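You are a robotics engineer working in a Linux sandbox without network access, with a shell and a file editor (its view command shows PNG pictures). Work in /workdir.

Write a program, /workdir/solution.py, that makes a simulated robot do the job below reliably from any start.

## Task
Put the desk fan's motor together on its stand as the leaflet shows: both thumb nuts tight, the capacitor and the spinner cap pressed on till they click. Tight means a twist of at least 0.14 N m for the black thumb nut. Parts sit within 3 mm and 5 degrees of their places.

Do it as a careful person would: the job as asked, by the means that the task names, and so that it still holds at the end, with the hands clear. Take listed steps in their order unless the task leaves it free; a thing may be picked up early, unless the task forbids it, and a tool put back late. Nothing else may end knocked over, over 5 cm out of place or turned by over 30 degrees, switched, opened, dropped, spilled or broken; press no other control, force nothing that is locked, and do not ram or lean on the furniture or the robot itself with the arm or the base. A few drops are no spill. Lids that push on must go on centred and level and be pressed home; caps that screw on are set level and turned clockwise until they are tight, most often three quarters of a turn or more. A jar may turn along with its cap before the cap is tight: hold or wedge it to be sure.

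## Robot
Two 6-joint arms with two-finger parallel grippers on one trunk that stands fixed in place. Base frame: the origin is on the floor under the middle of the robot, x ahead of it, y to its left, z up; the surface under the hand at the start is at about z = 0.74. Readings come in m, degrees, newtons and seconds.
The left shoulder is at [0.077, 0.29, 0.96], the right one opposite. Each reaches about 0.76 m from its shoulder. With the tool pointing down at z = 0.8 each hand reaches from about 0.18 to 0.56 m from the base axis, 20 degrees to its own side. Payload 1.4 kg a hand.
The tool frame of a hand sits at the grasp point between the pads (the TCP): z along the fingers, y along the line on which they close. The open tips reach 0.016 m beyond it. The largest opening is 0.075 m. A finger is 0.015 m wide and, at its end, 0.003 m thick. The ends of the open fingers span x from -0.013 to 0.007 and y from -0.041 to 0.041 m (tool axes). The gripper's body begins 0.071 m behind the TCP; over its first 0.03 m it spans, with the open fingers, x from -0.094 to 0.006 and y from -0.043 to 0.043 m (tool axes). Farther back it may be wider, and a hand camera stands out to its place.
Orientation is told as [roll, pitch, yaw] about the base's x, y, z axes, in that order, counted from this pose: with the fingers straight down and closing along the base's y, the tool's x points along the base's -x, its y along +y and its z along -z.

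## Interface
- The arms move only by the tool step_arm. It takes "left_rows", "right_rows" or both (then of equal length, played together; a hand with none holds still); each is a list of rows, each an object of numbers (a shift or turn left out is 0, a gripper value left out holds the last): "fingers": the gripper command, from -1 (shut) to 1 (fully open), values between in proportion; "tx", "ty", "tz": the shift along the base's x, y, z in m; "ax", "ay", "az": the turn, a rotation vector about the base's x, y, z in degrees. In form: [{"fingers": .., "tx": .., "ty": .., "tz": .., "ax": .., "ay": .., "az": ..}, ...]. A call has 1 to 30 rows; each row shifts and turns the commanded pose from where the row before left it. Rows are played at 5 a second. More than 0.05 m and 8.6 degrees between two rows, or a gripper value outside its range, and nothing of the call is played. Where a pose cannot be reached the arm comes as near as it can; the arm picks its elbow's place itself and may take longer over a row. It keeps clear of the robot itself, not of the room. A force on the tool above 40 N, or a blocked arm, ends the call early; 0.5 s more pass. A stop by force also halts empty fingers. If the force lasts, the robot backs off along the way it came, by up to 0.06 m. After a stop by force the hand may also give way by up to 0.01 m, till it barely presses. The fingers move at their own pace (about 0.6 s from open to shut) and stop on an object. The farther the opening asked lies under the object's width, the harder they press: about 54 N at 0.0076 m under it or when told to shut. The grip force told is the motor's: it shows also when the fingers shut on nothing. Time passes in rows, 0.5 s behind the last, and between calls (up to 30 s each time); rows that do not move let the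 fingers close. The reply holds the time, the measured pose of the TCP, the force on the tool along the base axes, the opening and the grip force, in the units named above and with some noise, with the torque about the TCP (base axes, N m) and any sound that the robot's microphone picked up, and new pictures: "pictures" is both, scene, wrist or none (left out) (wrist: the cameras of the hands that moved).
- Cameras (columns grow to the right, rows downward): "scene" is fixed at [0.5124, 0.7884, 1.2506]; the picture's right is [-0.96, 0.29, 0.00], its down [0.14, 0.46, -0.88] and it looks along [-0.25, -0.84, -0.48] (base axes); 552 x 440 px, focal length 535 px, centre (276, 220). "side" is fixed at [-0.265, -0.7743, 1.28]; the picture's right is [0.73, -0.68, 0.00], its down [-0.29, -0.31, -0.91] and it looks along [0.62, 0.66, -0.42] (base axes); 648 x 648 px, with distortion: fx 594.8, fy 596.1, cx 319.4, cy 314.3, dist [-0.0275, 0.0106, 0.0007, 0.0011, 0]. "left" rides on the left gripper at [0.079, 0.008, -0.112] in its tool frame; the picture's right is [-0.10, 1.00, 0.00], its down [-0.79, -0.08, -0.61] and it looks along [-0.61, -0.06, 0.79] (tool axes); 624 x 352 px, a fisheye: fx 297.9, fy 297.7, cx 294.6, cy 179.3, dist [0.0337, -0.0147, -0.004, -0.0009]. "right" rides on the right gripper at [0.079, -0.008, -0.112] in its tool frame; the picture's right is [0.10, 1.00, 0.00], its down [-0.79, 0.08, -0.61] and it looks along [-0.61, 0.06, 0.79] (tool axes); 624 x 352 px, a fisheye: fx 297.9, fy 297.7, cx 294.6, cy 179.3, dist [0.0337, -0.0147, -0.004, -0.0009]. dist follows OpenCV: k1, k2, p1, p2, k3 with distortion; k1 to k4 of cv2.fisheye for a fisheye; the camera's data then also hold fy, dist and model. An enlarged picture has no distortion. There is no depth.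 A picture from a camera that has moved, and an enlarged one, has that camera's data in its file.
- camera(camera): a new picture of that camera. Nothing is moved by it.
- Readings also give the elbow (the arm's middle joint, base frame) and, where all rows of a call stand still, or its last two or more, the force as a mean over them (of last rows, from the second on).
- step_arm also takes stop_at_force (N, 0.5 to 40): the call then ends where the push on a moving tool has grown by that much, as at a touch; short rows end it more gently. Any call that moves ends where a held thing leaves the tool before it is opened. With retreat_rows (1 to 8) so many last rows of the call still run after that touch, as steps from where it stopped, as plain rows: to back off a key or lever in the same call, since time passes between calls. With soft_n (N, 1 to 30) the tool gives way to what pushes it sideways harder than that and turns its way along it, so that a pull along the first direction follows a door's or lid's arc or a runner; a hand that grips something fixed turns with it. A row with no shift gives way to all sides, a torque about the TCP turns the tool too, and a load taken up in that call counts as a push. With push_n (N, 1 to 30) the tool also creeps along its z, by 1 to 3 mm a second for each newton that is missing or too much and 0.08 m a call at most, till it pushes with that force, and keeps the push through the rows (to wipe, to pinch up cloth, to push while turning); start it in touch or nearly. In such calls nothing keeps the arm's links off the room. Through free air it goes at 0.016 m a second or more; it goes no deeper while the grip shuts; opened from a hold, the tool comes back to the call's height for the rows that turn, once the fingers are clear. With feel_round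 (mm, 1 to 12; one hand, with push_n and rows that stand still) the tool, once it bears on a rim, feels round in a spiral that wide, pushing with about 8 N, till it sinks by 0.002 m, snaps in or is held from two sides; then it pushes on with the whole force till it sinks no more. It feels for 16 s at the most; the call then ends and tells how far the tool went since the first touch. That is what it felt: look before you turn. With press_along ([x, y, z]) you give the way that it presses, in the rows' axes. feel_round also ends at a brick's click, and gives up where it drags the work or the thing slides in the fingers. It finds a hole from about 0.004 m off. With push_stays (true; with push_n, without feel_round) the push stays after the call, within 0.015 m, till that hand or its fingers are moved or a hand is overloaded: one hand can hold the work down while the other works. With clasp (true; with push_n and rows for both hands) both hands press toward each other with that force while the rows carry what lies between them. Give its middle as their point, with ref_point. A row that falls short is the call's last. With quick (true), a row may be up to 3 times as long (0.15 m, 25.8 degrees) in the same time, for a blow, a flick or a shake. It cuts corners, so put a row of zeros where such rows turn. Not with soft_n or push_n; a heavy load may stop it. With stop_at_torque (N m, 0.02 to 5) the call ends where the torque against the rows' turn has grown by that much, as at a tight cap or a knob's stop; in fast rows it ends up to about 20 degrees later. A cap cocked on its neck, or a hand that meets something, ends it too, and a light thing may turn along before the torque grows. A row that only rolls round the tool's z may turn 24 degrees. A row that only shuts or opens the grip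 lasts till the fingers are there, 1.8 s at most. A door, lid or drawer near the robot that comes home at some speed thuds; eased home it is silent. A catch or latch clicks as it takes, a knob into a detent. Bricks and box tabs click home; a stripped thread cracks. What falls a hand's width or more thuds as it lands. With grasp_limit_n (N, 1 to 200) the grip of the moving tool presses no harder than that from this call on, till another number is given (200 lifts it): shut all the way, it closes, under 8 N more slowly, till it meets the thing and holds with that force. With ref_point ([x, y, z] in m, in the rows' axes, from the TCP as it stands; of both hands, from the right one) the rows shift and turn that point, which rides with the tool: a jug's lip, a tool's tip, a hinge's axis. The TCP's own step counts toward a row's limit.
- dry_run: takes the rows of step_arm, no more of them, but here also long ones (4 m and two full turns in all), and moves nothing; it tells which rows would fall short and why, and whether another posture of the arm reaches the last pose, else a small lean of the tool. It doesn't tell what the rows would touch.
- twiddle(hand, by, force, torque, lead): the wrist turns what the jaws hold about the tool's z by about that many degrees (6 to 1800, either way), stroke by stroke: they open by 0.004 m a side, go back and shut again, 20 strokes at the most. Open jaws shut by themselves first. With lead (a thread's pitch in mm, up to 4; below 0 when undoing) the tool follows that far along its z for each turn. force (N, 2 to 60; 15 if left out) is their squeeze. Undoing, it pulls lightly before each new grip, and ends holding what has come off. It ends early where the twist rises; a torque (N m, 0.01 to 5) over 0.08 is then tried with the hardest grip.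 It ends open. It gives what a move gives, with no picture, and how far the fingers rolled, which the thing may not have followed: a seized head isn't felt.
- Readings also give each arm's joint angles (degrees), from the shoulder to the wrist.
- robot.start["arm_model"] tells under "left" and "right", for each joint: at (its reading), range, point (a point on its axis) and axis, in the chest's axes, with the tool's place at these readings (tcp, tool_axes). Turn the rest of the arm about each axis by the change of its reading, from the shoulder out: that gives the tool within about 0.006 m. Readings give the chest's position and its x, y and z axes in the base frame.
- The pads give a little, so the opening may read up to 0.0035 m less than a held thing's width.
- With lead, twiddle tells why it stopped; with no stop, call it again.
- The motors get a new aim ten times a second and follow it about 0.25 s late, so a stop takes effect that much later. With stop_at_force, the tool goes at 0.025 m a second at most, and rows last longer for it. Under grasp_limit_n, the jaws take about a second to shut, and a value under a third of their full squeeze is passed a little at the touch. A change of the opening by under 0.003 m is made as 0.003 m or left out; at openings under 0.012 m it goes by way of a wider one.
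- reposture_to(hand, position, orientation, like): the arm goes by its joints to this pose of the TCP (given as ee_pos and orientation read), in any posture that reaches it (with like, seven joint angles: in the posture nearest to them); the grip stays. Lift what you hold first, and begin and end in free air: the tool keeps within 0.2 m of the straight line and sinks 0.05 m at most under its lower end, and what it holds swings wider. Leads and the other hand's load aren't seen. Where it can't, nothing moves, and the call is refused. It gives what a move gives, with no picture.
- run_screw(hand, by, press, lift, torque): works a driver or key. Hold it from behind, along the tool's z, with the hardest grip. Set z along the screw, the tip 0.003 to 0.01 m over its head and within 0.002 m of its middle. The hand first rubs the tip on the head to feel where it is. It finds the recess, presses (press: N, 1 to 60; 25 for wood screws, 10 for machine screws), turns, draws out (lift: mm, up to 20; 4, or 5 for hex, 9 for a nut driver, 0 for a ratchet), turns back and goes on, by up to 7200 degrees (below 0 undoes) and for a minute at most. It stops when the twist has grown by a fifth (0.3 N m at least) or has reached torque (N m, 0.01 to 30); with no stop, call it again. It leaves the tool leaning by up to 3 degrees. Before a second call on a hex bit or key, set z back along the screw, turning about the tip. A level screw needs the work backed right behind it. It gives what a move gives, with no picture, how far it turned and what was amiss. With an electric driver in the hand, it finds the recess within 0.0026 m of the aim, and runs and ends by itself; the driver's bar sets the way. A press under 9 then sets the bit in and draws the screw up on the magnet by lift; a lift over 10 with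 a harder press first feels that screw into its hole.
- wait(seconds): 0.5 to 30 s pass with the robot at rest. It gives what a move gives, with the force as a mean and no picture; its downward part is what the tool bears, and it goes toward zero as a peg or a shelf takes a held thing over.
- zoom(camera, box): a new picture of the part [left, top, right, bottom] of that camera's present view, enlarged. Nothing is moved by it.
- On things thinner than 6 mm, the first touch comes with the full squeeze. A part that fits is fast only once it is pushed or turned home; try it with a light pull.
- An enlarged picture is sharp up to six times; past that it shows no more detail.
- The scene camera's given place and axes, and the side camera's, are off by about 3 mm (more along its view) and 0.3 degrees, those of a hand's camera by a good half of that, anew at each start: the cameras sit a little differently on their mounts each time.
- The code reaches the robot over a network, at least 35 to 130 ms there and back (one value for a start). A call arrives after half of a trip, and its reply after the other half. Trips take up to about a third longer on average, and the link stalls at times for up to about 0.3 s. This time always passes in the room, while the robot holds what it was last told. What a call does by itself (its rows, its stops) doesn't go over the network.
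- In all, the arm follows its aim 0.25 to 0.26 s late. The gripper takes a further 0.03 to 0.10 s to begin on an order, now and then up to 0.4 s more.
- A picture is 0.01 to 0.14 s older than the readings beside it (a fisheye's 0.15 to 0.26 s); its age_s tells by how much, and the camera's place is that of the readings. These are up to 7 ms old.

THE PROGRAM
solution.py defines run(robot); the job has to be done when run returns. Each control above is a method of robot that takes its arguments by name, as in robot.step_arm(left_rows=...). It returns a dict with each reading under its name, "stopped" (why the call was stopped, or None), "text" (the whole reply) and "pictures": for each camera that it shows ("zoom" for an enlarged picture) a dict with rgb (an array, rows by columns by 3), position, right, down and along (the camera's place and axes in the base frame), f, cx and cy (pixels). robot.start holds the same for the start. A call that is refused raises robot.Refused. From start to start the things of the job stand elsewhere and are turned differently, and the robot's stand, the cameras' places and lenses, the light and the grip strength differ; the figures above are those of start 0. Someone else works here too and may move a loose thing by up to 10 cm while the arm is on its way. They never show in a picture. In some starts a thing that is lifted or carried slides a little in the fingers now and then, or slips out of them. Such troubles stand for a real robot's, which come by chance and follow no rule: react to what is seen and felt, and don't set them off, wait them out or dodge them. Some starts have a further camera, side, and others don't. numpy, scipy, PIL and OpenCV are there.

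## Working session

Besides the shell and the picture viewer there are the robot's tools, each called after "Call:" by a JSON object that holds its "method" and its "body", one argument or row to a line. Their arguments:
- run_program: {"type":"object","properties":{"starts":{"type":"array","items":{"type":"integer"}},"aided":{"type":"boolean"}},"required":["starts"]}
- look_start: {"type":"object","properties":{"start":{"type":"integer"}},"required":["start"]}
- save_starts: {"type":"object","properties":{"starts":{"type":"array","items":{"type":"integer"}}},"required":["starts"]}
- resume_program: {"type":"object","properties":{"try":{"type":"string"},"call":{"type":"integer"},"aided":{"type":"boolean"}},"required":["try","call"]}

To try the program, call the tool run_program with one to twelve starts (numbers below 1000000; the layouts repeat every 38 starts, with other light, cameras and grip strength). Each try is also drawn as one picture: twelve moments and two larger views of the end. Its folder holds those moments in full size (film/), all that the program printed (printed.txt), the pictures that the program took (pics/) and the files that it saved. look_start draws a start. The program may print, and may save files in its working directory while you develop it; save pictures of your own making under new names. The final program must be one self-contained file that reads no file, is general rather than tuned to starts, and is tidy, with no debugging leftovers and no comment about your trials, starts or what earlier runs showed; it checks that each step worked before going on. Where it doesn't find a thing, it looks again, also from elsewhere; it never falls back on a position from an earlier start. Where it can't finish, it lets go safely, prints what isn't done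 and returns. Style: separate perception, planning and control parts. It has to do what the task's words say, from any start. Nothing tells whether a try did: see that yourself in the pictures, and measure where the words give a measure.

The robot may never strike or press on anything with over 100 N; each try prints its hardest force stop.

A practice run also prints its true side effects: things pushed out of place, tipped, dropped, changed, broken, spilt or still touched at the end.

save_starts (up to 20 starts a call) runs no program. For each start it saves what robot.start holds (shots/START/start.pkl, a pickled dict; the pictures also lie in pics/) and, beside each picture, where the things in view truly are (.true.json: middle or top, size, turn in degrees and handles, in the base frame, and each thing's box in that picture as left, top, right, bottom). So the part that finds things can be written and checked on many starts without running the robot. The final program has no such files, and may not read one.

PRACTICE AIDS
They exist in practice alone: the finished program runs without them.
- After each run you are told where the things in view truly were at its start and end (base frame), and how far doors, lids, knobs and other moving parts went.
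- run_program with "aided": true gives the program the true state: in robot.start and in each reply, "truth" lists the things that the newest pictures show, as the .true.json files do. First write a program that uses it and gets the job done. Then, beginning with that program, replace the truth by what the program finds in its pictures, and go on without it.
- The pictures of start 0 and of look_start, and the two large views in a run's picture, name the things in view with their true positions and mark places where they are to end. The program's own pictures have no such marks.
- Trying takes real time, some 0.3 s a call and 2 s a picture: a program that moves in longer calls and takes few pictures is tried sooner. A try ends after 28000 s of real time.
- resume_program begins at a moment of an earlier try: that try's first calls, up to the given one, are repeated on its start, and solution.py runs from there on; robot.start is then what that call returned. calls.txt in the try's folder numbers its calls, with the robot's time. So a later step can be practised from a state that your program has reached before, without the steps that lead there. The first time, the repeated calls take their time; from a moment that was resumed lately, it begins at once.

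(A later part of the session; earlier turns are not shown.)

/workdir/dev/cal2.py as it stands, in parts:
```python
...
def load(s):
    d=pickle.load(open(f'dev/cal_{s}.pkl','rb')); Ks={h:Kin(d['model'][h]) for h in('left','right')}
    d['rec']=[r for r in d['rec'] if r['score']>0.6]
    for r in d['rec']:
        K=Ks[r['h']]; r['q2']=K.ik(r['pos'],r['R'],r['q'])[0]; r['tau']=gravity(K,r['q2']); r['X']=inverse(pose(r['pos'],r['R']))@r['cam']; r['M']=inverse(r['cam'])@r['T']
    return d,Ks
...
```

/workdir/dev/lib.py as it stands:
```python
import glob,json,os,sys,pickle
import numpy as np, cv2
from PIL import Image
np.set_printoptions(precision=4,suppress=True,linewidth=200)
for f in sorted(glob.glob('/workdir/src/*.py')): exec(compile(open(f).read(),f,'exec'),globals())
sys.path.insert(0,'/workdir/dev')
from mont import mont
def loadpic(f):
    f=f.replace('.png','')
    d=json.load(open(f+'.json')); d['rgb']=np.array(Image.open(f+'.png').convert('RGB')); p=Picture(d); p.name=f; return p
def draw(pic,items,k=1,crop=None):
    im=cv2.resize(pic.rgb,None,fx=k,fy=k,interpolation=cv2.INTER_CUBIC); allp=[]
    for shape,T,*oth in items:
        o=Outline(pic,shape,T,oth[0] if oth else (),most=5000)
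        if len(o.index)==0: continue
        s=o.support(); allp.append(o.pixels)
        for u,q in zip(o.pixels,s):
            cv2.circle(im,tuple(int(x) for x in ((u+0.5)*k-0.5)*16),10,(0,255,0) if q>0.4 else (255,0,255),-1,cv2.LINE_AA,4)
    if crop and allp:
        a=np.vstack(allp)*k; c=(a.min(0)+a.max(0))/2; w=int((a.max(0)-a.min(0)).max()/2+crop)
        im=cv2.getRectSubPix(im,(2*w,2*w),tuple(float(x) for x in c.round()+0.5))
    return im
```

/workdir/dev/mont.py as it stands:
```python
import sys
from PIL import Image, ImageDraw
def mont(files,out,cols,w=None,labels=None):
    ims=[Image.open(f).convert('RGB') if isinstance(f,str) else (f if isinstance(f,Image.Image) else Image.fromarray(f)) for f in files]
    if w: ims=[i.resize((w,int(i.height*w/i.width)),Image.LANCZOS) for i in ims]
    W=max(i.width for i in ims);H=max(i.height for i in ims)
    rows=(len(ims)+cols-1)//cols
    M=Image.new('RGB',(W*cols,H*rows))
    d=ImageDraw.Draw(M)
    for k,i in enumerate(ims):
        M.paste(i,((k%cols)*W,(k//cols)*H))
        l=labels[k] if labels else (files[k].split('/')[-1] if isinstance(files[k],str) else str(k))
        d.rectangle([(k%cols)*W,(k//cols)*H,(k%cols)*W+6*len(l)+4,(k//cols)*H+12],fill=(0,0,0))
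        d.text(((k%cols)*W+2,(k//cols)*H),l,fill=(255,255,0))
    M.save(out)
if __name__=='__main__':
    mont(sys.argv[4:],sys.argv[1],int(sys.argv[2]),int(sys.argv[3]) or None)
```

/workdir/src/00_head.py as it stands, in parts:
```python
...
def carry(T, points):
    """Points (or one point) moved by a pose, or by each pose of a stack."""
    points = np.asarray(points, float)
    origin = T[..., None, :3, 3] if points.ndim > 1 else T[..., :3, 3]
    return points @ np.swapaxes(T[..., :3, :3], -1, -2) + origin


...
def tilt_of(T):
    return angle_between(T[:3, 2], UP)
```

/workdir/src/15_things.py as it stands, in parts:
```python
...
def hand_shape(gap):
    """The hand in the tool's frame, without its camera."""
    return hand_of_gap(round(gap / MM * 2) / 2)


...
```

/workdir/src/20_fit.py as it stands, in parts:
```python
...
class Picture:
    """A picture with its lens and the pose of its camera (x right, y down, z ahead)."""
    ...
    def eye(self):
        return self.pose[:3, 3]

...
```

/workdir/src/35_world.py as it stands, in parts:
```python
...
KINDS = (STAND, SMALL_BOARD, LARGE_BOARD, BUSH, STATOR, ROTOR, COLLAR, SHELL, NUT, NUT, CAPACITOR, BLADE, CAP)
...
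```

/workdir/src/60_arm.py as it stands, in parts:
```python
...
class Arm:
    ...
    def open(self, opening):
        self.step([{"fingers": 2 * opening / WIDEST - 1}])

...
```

Call:
{"method": "run_program", "body": {
  "starts": [0,6,12],
  "aided": true
}}

```text
start 0: the program ran to its end; ended at 209 s after 120 calls; force stops 0; side effects: none; picture: runs/011_start0/film.png
truly, at the start (base frame, m): blue motor stand middle [0.4, -0.017, 0.783], turned 69.0 degrees; bronze bush middle [0.361, 0.157, 0.756], turned 90.0 degrees; wound stator middle [0.252, -0.223, 0.763], turned 100.0 degrees; rotor with its shaft middle [0.455, 0.225, 0.804], turned -90.0 degrees; red fibre collar middle [0.433, 0.322, 0.746], turned -2.0 degrees; front motor shell middle [0.2, -0.393, 0.755], turned -174.0 degrees; teal fan blade middle [0.427, -0.38, 0.761], turned 163.0 degrees; black thumb nut middle [0.373, 0.288, 0.754], turned 81.0 degrees; black thumb nut middle [0.325, 0.189, 0.754], turned -90.0 degrees; yellow run capacitor middle [0.26, 0.189, 0.76], turned -90.0 degrees; white spinner cap middle [0.224, 0.306, 0.754], turned 163.0 degrees; small fan parts board middle [0.36, 0.225, 0.752], turned -90.0 degrees; large fan parts board middle [0.365, -0.339, 0.744], turned -94.0 degrees; fan motor leaflet middle [0.651, -0.118, 0.873], turned -91.0 degrees; red t-shirt middle [0.641, 0.239, 0.772], its own corners (two of the hem, then the upper outer ends) [[0.637, 0.318, 0.741], [0.645, 0.246, 0.741], [0.543, 0.19, 0.741], [0.718, 0.294, 0.741]], the middle of its top edge [0.619, 0.155, 0.745], 20% lying open; steel test chassis middle [0.53, 0.1, 1.391], turned -90.0 degrees
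truly, at the end (base frame, m): blue motor stand middle [0.4, -0.017, 0.783], turned 69.0 degrees; bronze bush middle [0.361, 0.157, 0.756], turned 90.0 degrees; wound stator middle [0.252, -0.223, 0.763], turned 100.0 degrees; rotor with its shaft middle [0.455, 0.225, 0.804], turned -90.0 degrees; red fibre collar middle [0.433, 0.322, 0.746], turned -2.0 degrees; front motor shell middle [0.2, -0.393, 0.755], turned -174.0 degrees; teal fan blade middle [0.427, -0.38, 0.761], turned 163.0 degrees; black thumb nut middle [0.373, 0.288, 0.754], turned 81.0 degrees; black thumb nut middle [0.325, 0.189, 0.754], turned -90.0 degrees; yellow run capacitor middle [0.325, 0.245, 0.76], turned -86.0 degrees; white spinner cap middle [0.224, 0.306, 0.754], turned 163.0 degrees; large fan parts board middle [0.365, -0.339, 0.744], turned -94.0 degrees; small fan parts board middle [0.36, 0.225, 0.752], turned -90.0 degrees; fan motor leaflet middle [0.651, -0.118, 0.873], turned -91.0 degrees
truly, parts that move: light switch rocker turns from -7 (shut) to 7 (open) degrees: 7 at the start, 7 to 7 on the way, 7 at the end
calls 120 sim 208.6 real 371 cpu 80

start 6: the program ran to its end; ended at 190 s after 115 calls; force stops 0; side effects: none; picture: runs/011_start6/film.png
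truly, at the start (base frame, m): blue motor stand middle [0.404, -0.011, 0.783], turned 33.0 degrees; bronze bush middle [0.508, 0.298, 0.747], turned -86.0 degrees; wound stator middle [0.264, -0.193, 0.765], turned 164.0 degrees; rotor with its shaft middle [0.455, 0.325, 0.804], turned -90.0 degrees; red fibre collar middle [0.463, 0.386, 0.753], turned -12.0 degrees; front motor shell middle [0.223, -0.307, 0.755], turned -81.0 degrees; teal fan blade middle [0.421, -0.242, 0.761], turned 101.0 degrees; black thumb nut middle [0.34, 0.36, 0.754], turned 146.0 degrees; black thumb nut middle [0.298, 0.317, 0.754], turned -122.0 degrees; yellow run capacitor middle [0.205, 0.296, 0.751], turned 162.0 degrees; white spinner cap middle [0.281, 0.379, 0.758], turned 162.0 degrees; large fan parts board middle [0.36, -0.22, 0.744], turned -90.0 degrees; small fan parts board middle [0.36, 0.325, 0.752], turned -90.0 degrees; fan motor leaflet middle [0.644, 0.004, 0.873], turned -88.0 degrees; red t-shirt middle [0.641, 0.339, 0.772], its own corners (two of the hem, then the upper outer ends) [[0.637, 0.418, 0.741], [0.645, 0.346, 0.741], [0.543, 0.29, 0.741], [0.718, 0.394, 0.741]], the middle of its top edge [0.619, 0.255, 0.745], 20% lying open
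truly, at the end (base frame, m): blue motor stand middle [0.404, -0.011, 0.783], turned 33.0 degrees; bronze bush middle [0.508, 0.298, 0.747], turned -86.0 degrees; wound stator middle [0.264, -0.193, 0.765], turned 164.0 degrees; rotor with its shaft middle [0.455, 0.325, 0.804], turned -90.0 degrees; red fibre collar middle [0.463, 0.386, 0.753], turned -12.0 degrees; front motor shell middle [0.223, -0.307, 0.755], turned -81.0 degrees; teal fan blade middle [0.421, -0.242, 0.761], turned 101.0 degrees; black thumb nut middle [0.34, 0.36, 0.754], turned 146.0 degrees; black thumb nut middle [0.298, 0.317, 0.754], turned -122.0 degrees; yellow run capacitor middle [0.205, 0.296, 0.751], turned 162.0 degrees; white spinner cap middle [0.281, 0.379, 0.758], turned 162.0 degrees; large fan parts board middle [0.36, -0.22, 0.744], turned -90.0 degrees; small fan parts board middle [0.36, 0.325, 0.752], turned -90.0 degrees; fan motor leaflet middle [0.644, 0.004, 0.873], turned -88.0 degrees; red t-shirt middle [0.641, 0.339, 0.772], its own corners (two of the hem, then the upper outer ends) [[0.637, 0.418, 0.741], [0.645, 0.346, 0.741], [0.543, 0.29, 0.741], [0.718, 0.394, 0.741]], the middle of its top edge [0.619, 0.255, 0.745], 20% lying open
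truly, parts that move: light switch rocker turns from -7 (shut) to 7 (open) degrees: 7 at the start, 7 to 7 on the way, 7 at the end
calls 115 sim 190.0 real 356 cpu 73

start 12: the program ran to its end; ended at 211 s after 121 calls; force stops 0; side effects: none; picture: runs/011_start12/film.png
truly, at the start (base frame, m): blue motor stand middle [0.38, 0.087, 0.783], turned 176.0 degrees; bronze bush middle [0.36, 0.221, 0.756], turned -60.0 degrees; wound stator middle [0.272, -0.237, 0.765], turned -112.0 degrees; rotor with its shaft middle [0.461, 0.268, 0.804], turned -94.0 degrees; red fibre collar middle [0.439, 0.318, 0.753], turned 8.0 degrees; front motor shell middle [0.281, -0.375, 0.758], turned -78.0 degrees; teal fan blade middle [0.433, -0.312, 0.761], turned -178.0 degrees; black thumb nut middle [0.209, 0.35, 0.746], turned -40.0 degrees; black thumb nut middle [0.218, 0.237, 0.746], turned 84.0 degrees; yellow run capacitor middle [0.268, 0.256, 0.755], turned -20.0 degrees; white spinner cap middle [0.3, 0.337, 0.758], turned -94.0 degrees; small fan parts board middle [0.366, 0.274, 0.752], turned -94.0 degrees; red t-shirt middle [0.641, 0.289, 0.772], its own corners (two of the hem, then the upper outer ends) [[0.637, 0.368, 0.741], [0.645, 0.296, 0.741], [0.543, 0.24, 0.741], [0.718, 0.344, 0.741]], the middle of its top edge [0.619, 0.205, 0.745], 20% lying open; large fan parts board middle [0.371, -0.307, 0.744], turned -92.0 degrees; fan motor leaflet middle [0.637, -0.063, 0.873], turned -89.0 degrees; steel test chassis middle [0.53, 0.15, 1.391], turned -90.0 degrees
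truly, at the end (base frame, m): blue motor stand middle [0.38, 0.087, 0.783], turned 176.0 degrees; bronze bush middle [0.36, 0.221, 0.756], turned -60.0 degrees; wound stator middle [0.272, -0.237, 0.765], turned -112.0 degrees; rotor with its shaft middle [0.461, 0.268, 0.804], turned -94.0 degrees; red fibre collar middle [0.393, 0.282, 0.753], turned 14.0 degrees; front motor shell middle [0.281, -0.375, 0.758], turned -78.0 degrees; teal fan blade middle [0.433, -0.312, 0.761], turned -178.0 degrees; black thumb nut middle [0.209, 0.35, 0.746], turned -40.0 degrees; black thumb nut middle [0.218, 0.237, 0.746], turned 84.0 degrees; yellow run capacitor middle [0.268, 0.256, 0.755], turned -15.0 degrees; white spinner cap middle [0.3, 0.337, 0.758], turned -94.0 degrees; large fan parts board middle [0.371, -0.307, 0.744], turned -92.0 degrees; small fan parts board middle [0.366, 0.274, 0.752], turned -94.0 degrees; fan motor leaflet middle [0.637, -0.063, 0.873], turned -89.0 degrees; red t-shirt middle [0.641, 0.289, 0.772], its own corners (two of the hem, then the upper outer ends) [[0.637, 0.368, 0.741], [0.645, 0.296, 0.741], [0.543, 0.24, 0.741], [0.718, 0.344, 0.741]], the middle of its top edge [0.619, 0.205, 0.745], 20% lying open
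calls 121 sim 210.7 real 394 cpu 86
```

```bash
cd /workdir && for s in 0 6 12; do grep -E "mount|Trace|Error" runs/011_start$s/dev.txt | cut -c1-150; grep TOUCH runs/011_start$s/dev.txt | awk '{printf "%s ", $NF}'; echo; done
cat > dev/t_scale.py <<'E'
from lib import *
KN={k.name:k for k in KINDS}; np.set_printoptions(precision=1)
R=[]
for s in (0,6,12):
    for r in pickle.load(open(f'runs/011_start{s}/rec.pkl','rb')):
        k=KN[r['kind']]; eye=r['pic']['pose'][:3,3]; T=r['fit']; t=r['truth']
        zs=carry(T,k.shape.hull)[:,2]; low=zs.min(); lev=t['foot_top_z'][0]
        sc=(eye[2]-lev)/(eye[2]-low); 
        R.append((k.name,s,round(r['score'],2),round(np.linalg.norm(eye-T[:3,3])*1000),round(tilt_of(T),1),t['tilt'],round((low-lev)*1000,1),round((sc-1)*100,1)))
for r in sorted(R,key=lambda r:r[0]):
    if r[2]>0.45: print(*r)
E
python3 dev/t_scale.py | column -c 200
```

```text
[2 0] mount 0.8003618264606163 [-0.73  0.23  0.3  -0.07  0.06  0.01]
[4 0] mount 0.7537253217142384 [-1.19 -0.74  1.12  0.16  0.05 -0.07]
751.36] 748.89] 748.29] 747.89] 747.39] 746.96] 746.56] 752.83] 750.13] 748.35] 748.15] 747.75] 747.55] 747.36] 
[2 0] mount 0.8051899319337065 [-3.   -0.03  6.45 -0.06  0.06  0.01]
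[4 0] mount 0.7444122743648399 [-0.47 -0.53  2.82 -0.03  0.04  0.04]
754.19] ] 748.33] 748.23] 748.13] 748.13] 748.13] ] 748.94] 748.63] 748.53] 748.25] 747.86] 747.61] 
[2 0] mount 0.8180658423112764 [ 1.5   1.85 -1.8  -0.12  0.01  0.05]
[4 0] mount 0.7915675817204116 [ 0.4  -0.08 -1.67 -0.14  0.08  0.09]
] 748.21] 747.91] 747.71] 747.51] 747.21] 747.01] 753.17] 750.19] ] 747.68] ] ] 746.91] bash: column: command not found
Exception ignored on flushing sys.stdout:
BrokenPipeError: [Errno 32] Broken pipe
```

```bash
cd /workdir && python3 dev/t_scale.py | paste - - - 
```

```text
bush 0 0.92 234 0.8 0 4.7 2.3	bush 0 0.92 182 0.7 0 3.7 2.3	bush 0 0.92 173 0.4 0 2.9 2.2
bush 12 0.94 238 0.9 0 5.3 2.5	bush 12 0.92 186 0.9 0 3.7 2.3	bush 12 0.92 175 0.4 0 2.9 2.2
capacitor 0 0.98 243 0.6 0 1.1 0.5	collar 6 0.96 233 0.5 0 2.3 1.1	collar 12 0.96 240 0.5 0 1.8 0.9
fan blade 0 0.84 239 0.7 0 10.2 4.8	fan blade 0 0.77 182 0.7 0 7.9 4.9	fan blade 0 0.67 175 0.9 0 6.8 5.1
fan blade 6 0.84 230 0.8 0 10.1 4.9	fan blade 6 0.79 173 0.4 0 7.8 5.0	fan blade 6 0.75 174 0.7 0 6.2 4.7
fan blade 12 0.85 241 0.7 0 9.9 4.7	fan blade 12 0.83 185 0.7 0 7.7 4.8	fan blade 12 0.78 180 0.8 0 6.2 4.6
rotor 0 0.71 326 0.7 0 2.2 0.7	rotor 0 0.68 273 0.4 0 1.1 0.4	rotor 0 0.63 263 2.6 0 -5.8 -2.5
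rotor 6 0.66 324 0.7 0 1.7 0.5	rotor 6 0.68 269 0.4 0 1.4 0.6	rotor 6 0.6 256 1.2 0 -1.5 -0.7
rotor 12 0.68 330 0.8 0 2.0 0.6	rotor 12 0.7 275 0.2 0 1.7 0.6	rotor 12 0.62 260 1.5 0 -1.2 -0.5
shell 12 0.69 246 0.4 0 0.8 0.4	shell 12 0.71 189 0.4 0 1.1 0.7	shell 12 0.65 179 0.4 0 0.8 0.6
spinner cap 6 0.85 235 5.9 0 4.8 2.3	spinner cap 6 0.82 179 7.6 0 3.9 2.5	spinner cap 12 0.87 239 6.3 0 5.5 2.6
spinner cap 12 0.82 187 6.6 0 3.4 2.1	spinner cap 12 0.79 175 3.9 0 2.7 2.0	stator 0 0.83 239 15.5 15 3.0 1.3
stator 0 0.75 186 15.4 15 2.7 1.5	stator 6 0.89 239 0.2 0 1.0 0.5	stator 6 0.86 185 0.2 0 0.8 0.5
stator 12 0.88 244 0.3 0 0.5 0.2	stator 12 0.91 189 0.2 0 0.5 0.3	thumb nut 0 0.77 235 0.9 0 2.6 1.3
thumb nut 0 0.81 182 0.5 0 1.8 1.1	thumb nut 0 0.84 172 0.6 0 1.9 1.5	thumb nut 0 0.74 236 0.6 0 2.4 1.2
thumb nut 0 0.81 182 0.6 0 0.9 0.6	thumb nut 6 0.81 234 0.8 0 2.6 1.3	thumb nut 6 0.8 178 0.3 0 2.0 1.3
thumb nut 6 0.77 170 0.6 0 1.9 1.5	thumb nut 6 0.81 234 1.1 0 2.0 1.0	thumb nut 6 0.84 179 0.4 0 1.6 1.1
thumb nut 6 0.81 169 0.5 0 1.8 1.5		
```

```bash
cd /workdir && cat dev/ba.py; cat > dev/t_show.py <<'E'
from lib import *
KN={k.name:k for k in KINDS}
def recpic(d):
    p=Picture(dict(rgb=d['rgb'],right=d['pose'][:3,0],down=d['pose'][:3,1],along=d['pose'][:3,2],position=d['pose'][:3,3],f=d['focal'][0],fy=d['focal'][1],cx=d['centre'][0]+.5,cy=d['centre'][1]+.5))
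    p.blockers=[(hand_shape(d['gap']),d['tool'])]; return p
REC=[r for s in (0,6,12) for r in pickle.load(open(f'/workdir/runs/011_start{s}/rec.pkl','rb'))]
if __name__=='__main__':
    out=[]
    for n,c in (('fan blade',3),('spinner cap',3),('rotor',3)):
        out+=[draw(recpic(r['pic']),[(KN[n].shape,r['fit'])],2,30) for r in REC if r['kind']==n and r['score']>.5][:c]
    mont(out,'v/a.png',3,560)
E
python3 dev/t_show.py
```

```text
from lib import *
def ba(build,par,pics,Ts,free,iters=6,width=(3,2,1.2,0.8,0.8,0.8),others=None):
    """build(par)->Shape ; numeric derivative of the outline through nearest edge points"""
    from scipy.spatial import cKDTree
    par=dict(par); Ts=list(Ts)
    for it in range(iters):
        sh=build(par); alt={}
        for n in free:
            p2=dict(par); p2[n]+=0.05; alt[n]=build(p2)
        D={}
        for n,s2 in alt.items():
            tr=cKDTree(np.c_[s2.points*1000,0.3*(s2.first+s2.second)])
            d,j=tr.query(np.c_[sh.points*1000,0.3*(sh.first+sh.second)])
            dv=s2.points[j]-sh.points; dv-=sh.tangents*np.sum(dv*sh.tangents,1)[:,None]
            dv[np.linalg.norm(dv,axis=1)>0.00012]=0
            D[n]=dv/0.05
        N=len(free)+6*len(pics); terms=[]; w=width[min(it,len(width)-1)]
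        for i,(p,T) in enumerate(zip(pics,Ts)):
            o=Outline(p,sh,T,others[i] if others else (),most=5000); sl=o.slopes()
            J=np.zeros((len(sl),N)); J[:,len(free)+6*i:len(free)+6*i+6]=np.c_[sl,np.cross(o.points-T[:3,3],sl)]*0.001
            for k,n in enumerate(free): J[:,k]=np.sum(sl*(D[n][o.index]@T[:3,:3].T),1)
            terms.append((J,o.weights,*o.matches(2.5*w)))
        x=np.zeros(N)
        for _ in range(12):
            H=np.eye(N)*1e-3;g=np.zeros(N); H[:len(free),:len(free)]+=np.eye(len(free))*0.3
            for J,wt,off,st in terms:
                odds=st*np.exp(-0.5*((off-(J@x)[:,None])/w)**2); odds*=(wt/(12*w*w)/(odds.sum(1)+0.15))[:,None]
                H+=J.T@(J*odds.sum(1)[:,None]); g+=J.T@(odds*off).sum(1)
            x=np.linalg.solve(H,g)
        for k,n in enumerate(free): par[n]+=x[k]
        Ts=[nudged(T,0.001*x[len(free)+6*i:len(free)+6*i+6]) for i,T in enumerate(Ts)]
    sd=np.sqrt(np.diag(np.linalg.inv(H)))
    print(' '.join(f'{n}={par[n]:.2f}({sd[k]:.2f})' for k,n in enumerate(free)))
    return par,Ts
```

View /workdir/v/a.png

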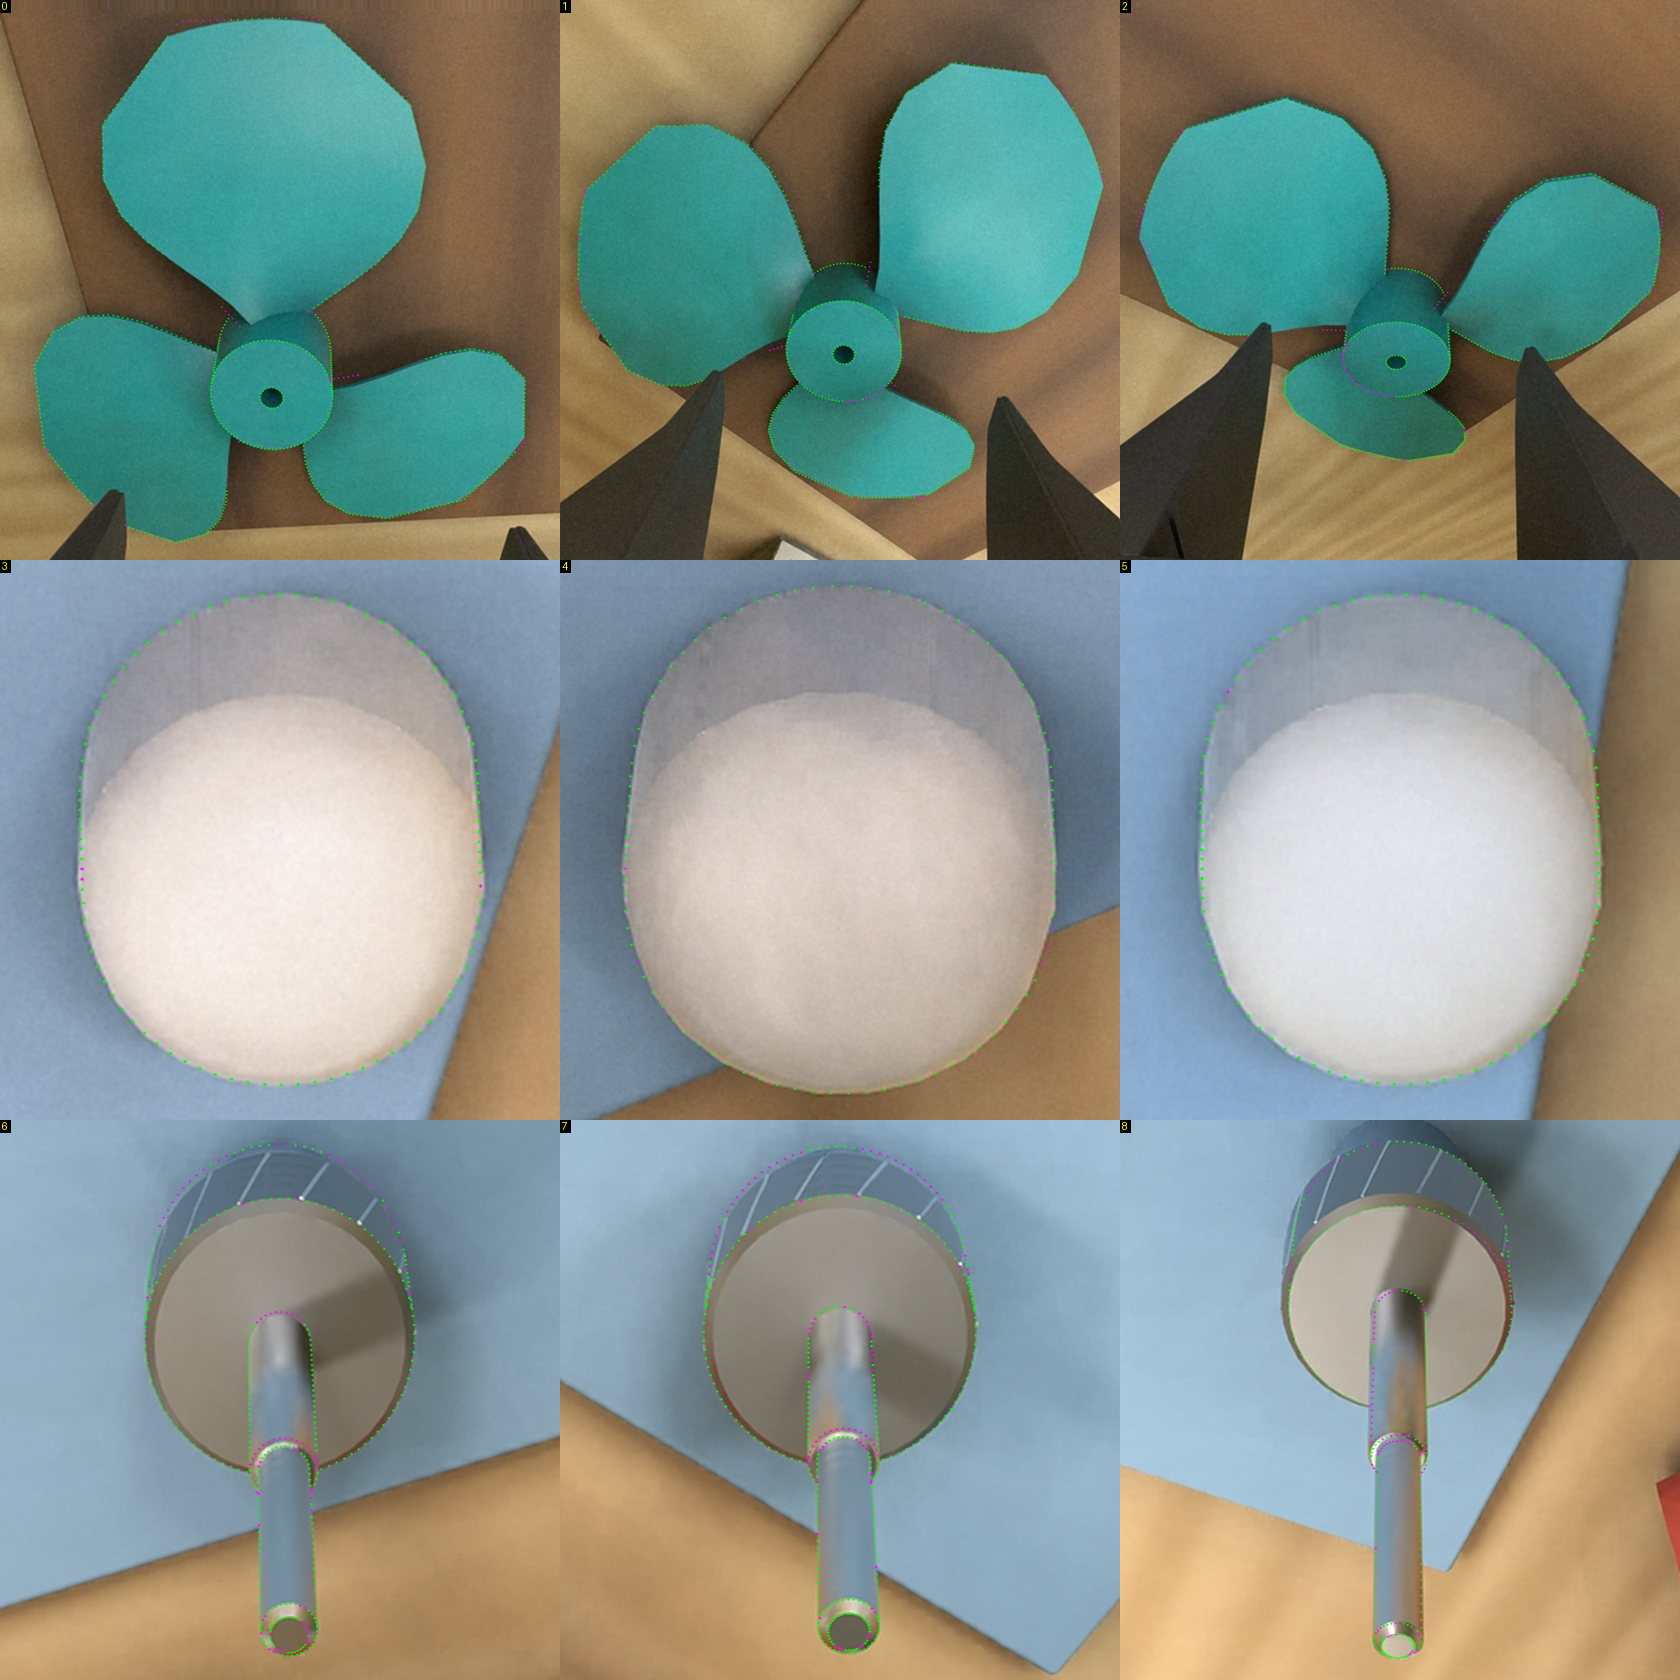

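```bash
cd /workdir && ls -la . src dev runs | head -100 && cat mk.sh && wc -l src/*.py dev/*.py
```

```text
.:
total 120
drwxr-xr-x  9 agent agent  4096 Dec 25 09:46 .
drwxr-xr-x 22 root  root   4096 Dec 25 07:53 ..
drwxr-xr-x  2 agent agent  4096 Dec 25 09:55 dev
-rwxr-xr-x  1 agent agent   302 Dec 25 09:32 mk.sh
drwxr-xr-x  2 agent agent  4096 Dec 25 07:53 pics
drwxr-xr-x 18 agent agent  4096 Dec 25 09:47 runs
drwxr-xr-x 40 agent agent  4096 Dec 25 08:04 shots
-rw-r--r--  1 agent agent 78923 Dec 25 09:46 solution.py
drwxr-xr-x  2 agent agent  4096 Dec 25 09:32 src
drwxr-xr-x  3 agent agent  4096 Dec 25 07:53 start0
drwxr-xr-x  2 agent agent  4096 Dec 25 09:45 v

dev:
total 476
drwxr-xr-x 2 agent agent  4096 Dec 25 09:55 .
drwxr-xr-x 9 agent agent  4096 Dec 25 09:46 ..
-rw-r--r-- 1 agent agent  1895 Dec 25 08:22 ba.py
-rw-r--r-- 1 agent agent  3766 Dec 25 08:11 base.py
-rw-r--r-- 1 agent agent  1183 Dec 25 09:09 blade.pkl
-rw-r--r-- 1 agent agent   671 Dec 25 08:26 bush.pkl
-rw-r--r-- 1 agent agent  1593 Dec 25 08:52 cal1.py
-rw-r--r-- 1 agent agent  2288 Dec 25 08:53 cal2.py
-rw-r--r-- 1 agent agent  2405 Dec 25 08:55 cal3.py
-rw-r--r-- 1 agent agent  3003 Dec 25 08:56 cal4.py
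-rw-r--r-- 1 agent agent 31150 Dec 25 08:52 cal_0.pkl
-rw-r--r-- 1 agent agent 31168 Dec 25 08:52 cal_12.pkl
-rw-r--r-- 1 agent agent 30865 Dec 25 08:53 cal_17.pkl
-rw-r--r-- 1 agent agent 30580 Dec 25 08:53 cal_2.pkl
-rw-r--r-- 1 agent agent 31162 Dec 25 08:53 cal_34.pkl
-rw-r--r-- 1 agent agent 30996 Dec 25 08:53 cal_6.pkl
-rw-r--r-- 1 agent agent   694 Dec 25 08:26 capac.pkl
-rw-r--r-- 1 agent agent   671 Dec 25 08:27 collar.pkl
-rw-r--r-- 1 agent agent  1152 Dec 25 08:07 e1.py
-rw-r--r-- 1 agent agent  2136 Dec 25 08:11 e2.py
-rw-r--r-- 1 agent agent  3706 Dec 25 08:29 e3.py
-rw-r--r-- 1 agent agent  3060 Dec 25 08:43 e4.py
-rw-r--r-- 1 agent agent   968 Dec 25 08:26 err0.py
-rw-r--r-- 1 agent agent   499 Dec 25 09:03 finger.pkl
-rw-r--r-- 1 agent agent   472 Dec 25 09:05 finger2.pkl
-rw-r--r-- 1 agent agent   496 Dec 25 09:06 finger3.pkl
-rw-r--r-- 1 agent agent  1173 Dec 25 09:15 fric2.py
-rw-r--r-- 1 agent agent  7658 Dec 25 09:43 harness.py
-rw-r--r-- 1 agent agent   831 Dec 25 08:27 hub.pkl
-rw-r--r-- 1 agent agent  2281 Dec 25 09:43 ins.py
-rw-r--r-- 1 agent agent   728 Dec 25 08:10 kin0.py
-rw-r--r-- 1 agent agent  1123 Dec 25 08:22 lib.py
-rw-r--r-- 1 agent agent  3078 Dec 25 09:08 m_blade.py
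-rw-r--r-- 1 agent agent  1745 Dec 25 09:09 m_cap.py
-rw-r--r-- 1 agent agent  3736 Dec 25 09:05 m_finger.py
-rw-r--r-- 1 agent agent  1736 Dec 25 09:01 m_finger0.py
-rw-r--r-- 1 agent agent  2127 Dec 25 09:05 m_finger2.py
-rw-r--r-- 1 agent agent  3215 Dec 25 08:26 m_parts.py
-rw-r--r-- 1 agent agent  1814 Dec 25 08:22 m_stand.py
-rw-r--r-- 1 agent agent   624 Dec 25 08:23 m_stand2.py
-rw-r--r-- 1 agent agent   916 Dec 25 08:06 mont.py
-rw-r--r-- 1 agent agent   671 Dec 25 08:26 nut.pkl
-rw-r--r-- 1 agent agent   433 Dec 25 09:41 p1.py
-rw-r--r-- 1 agent agent   773 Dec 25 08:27 rotor.pkl
-rw-r--r-- 1 agent agent   889 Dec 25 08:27 shell.pkl
-rw-r--r-- 1 agent agent   580 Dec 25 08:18 showlog.py
-rw-r--r-- 1 agent agent  1873 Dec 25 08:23 stand.pkl
-rw-r--r-- 1 agent agent  1876 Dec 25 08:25 stand2.pkl
-rw-r--r-- 1 agent agent   900 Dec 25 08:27 stator.pkl
-rw-r--r-- 1 agent agent   494 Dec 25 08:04 summ.py
-rw-r--r-- 1 agent agent 52083 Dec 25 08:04 summ.txt
-rw-r--r-- 1 agent agent   897 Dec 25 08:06 summ2.py
-rw-r--r-- 1 agent agent   665 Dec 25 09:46 t_cal.py
-rw-r--r-- 1 agent agent   967 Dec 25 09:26 t_ekf.py
-rw-r--r-- 1 agent agent  1222 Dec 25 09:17 t_kin.py
-rw-r--r-- 1 agent agent  1529 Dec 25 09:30 t_plan.py
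-rw-r--r-- 1 agent agent   803 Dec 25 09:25 t_reach.py
-rw-r--r-- 1 agent agent   594 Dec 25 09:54 t_scale.py
-rw-r--r-- 1 agent agent   667 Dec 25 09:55 t_show.py
-rw-r--r-- 1 agent agent  2052 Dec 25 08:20 tri.py
-rw-r--r-- 1 agent agent  1428 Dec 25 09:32 x1.py
-rw-r--r-- 1 agent agent   845 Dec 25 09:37 x2.py
-rw-r--r-- 1 agent agent  3041 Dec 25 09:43 x3.py
-rw-r--r-- 1 agent agent  2773 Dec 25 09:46 x4.py

runs:
total 72
drwxr-xr-x 18 agent agent 4096 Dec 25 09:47 .
drwxr-xr-x  9 agent agent 4096 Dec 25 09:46 ..
drwxr-xr-x  4 agent agent 4096 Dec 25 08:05 003_start0
drwxr-xr-x  4 agent agent 4096 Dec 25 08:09 004_start0
drwxr-xr-x  4 agent agent 4096 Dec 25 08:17 005_start0
drwxr-xr-x  4 agent agent 4096 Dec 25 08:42 006_start4
drwxr-xr-x  4 agent agent 4096 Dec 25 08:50 007_start0
drwxr-xr-x  4 agent agent 4096 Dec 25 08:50 007_start12
drwxr-xr-x  4 agent agent 4096 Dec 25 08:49 007_start17
drwxr-xr-x  4 agent agent 4096 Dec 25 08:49 007_start2
drwxr-xr-x  4 agent agent 4096 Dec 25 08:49 007_start34
drwxr-xr-x  4 agent agent 4096 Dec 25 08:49 007_start6
drwxr-xr-x  5 agent agent 4096 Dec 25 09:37 008_start0
drwxr-xr-x  4 agent agent 4096 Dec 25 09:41 009_start0
drwxr-xr-x  5 agent agent 4096 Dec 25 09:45 010_start0
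drwxr-xr-x  5 agent agent 4096 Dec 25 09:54 011_start0
drwxr-xr-x  5 agent agent 4096 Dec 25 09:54 011_start12
#!/bin/bash
cd /workdir; rm -f solution.py
for f in src/*.py; do cat $f >> solution.py; printf '\n\n' >> solution.py; done
if [ -n "$1" ]; then cat dev/harness.py dev/$1.py >> solution.py; else truncate -s -2 solution.py; fi
python3 -m py_compile solution.py && rm -rf __pycache__ && wc -l solution.py
   131 src/00_head.py
   144 src/10_solid.py
   124 src/15_things.py
   209 src/20_fit.py
   140 src/30_kin.py
   146 src/35_world.py
   133 src/40_eyes.py
   220 src/50_plan.py
   120 src/60_arm.py
    68 src/70_job.py
    34 dev/ba.py
    67 dev/base.py
    26 dev/cal1.py
    44 dev/cal2.py
    40 dev/cal3.py
    40 dev/cal4.py
    22 dev/e1.py
    34 dev/e2.py
    61 dev/e3.py
    41 dev/e4.py
    17 dev/err0.py
    18 dev/fric2.py
   112 dev/harness.py
    32 dev/ins.py
    19 dev/kin0.py
    22 dev/lib.py
    48 dev/m_blade.py
    22 dev/m_cap.py
    54 dev/m_finger.py
    28 dev/m_finger0.py
    29 dev/m_finger2.py
    30 dev/m_parts.py
    28 dev/m_stand.py
     9 dev/m_stand2.py
    17 dev/mont.py
     6 dev/p1.py
     9 dev/showlog.py
     7 dev/summ.py
    15 dev/summ2.py
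    12 dev/t_cal.py
    14 dev/t_ekf.py
    22 dev/t_kin.py
    22 dev/t_plan.py
    12 dev/t_reach.py
    11 dev/t_scale.py
    11 dev/t_show.py
    34 dev/tri.py
    23 dev/x1.py
    16 dev/x2.py
    42 dev/x3.py
    33 dev/x4.py
  2618 total
```

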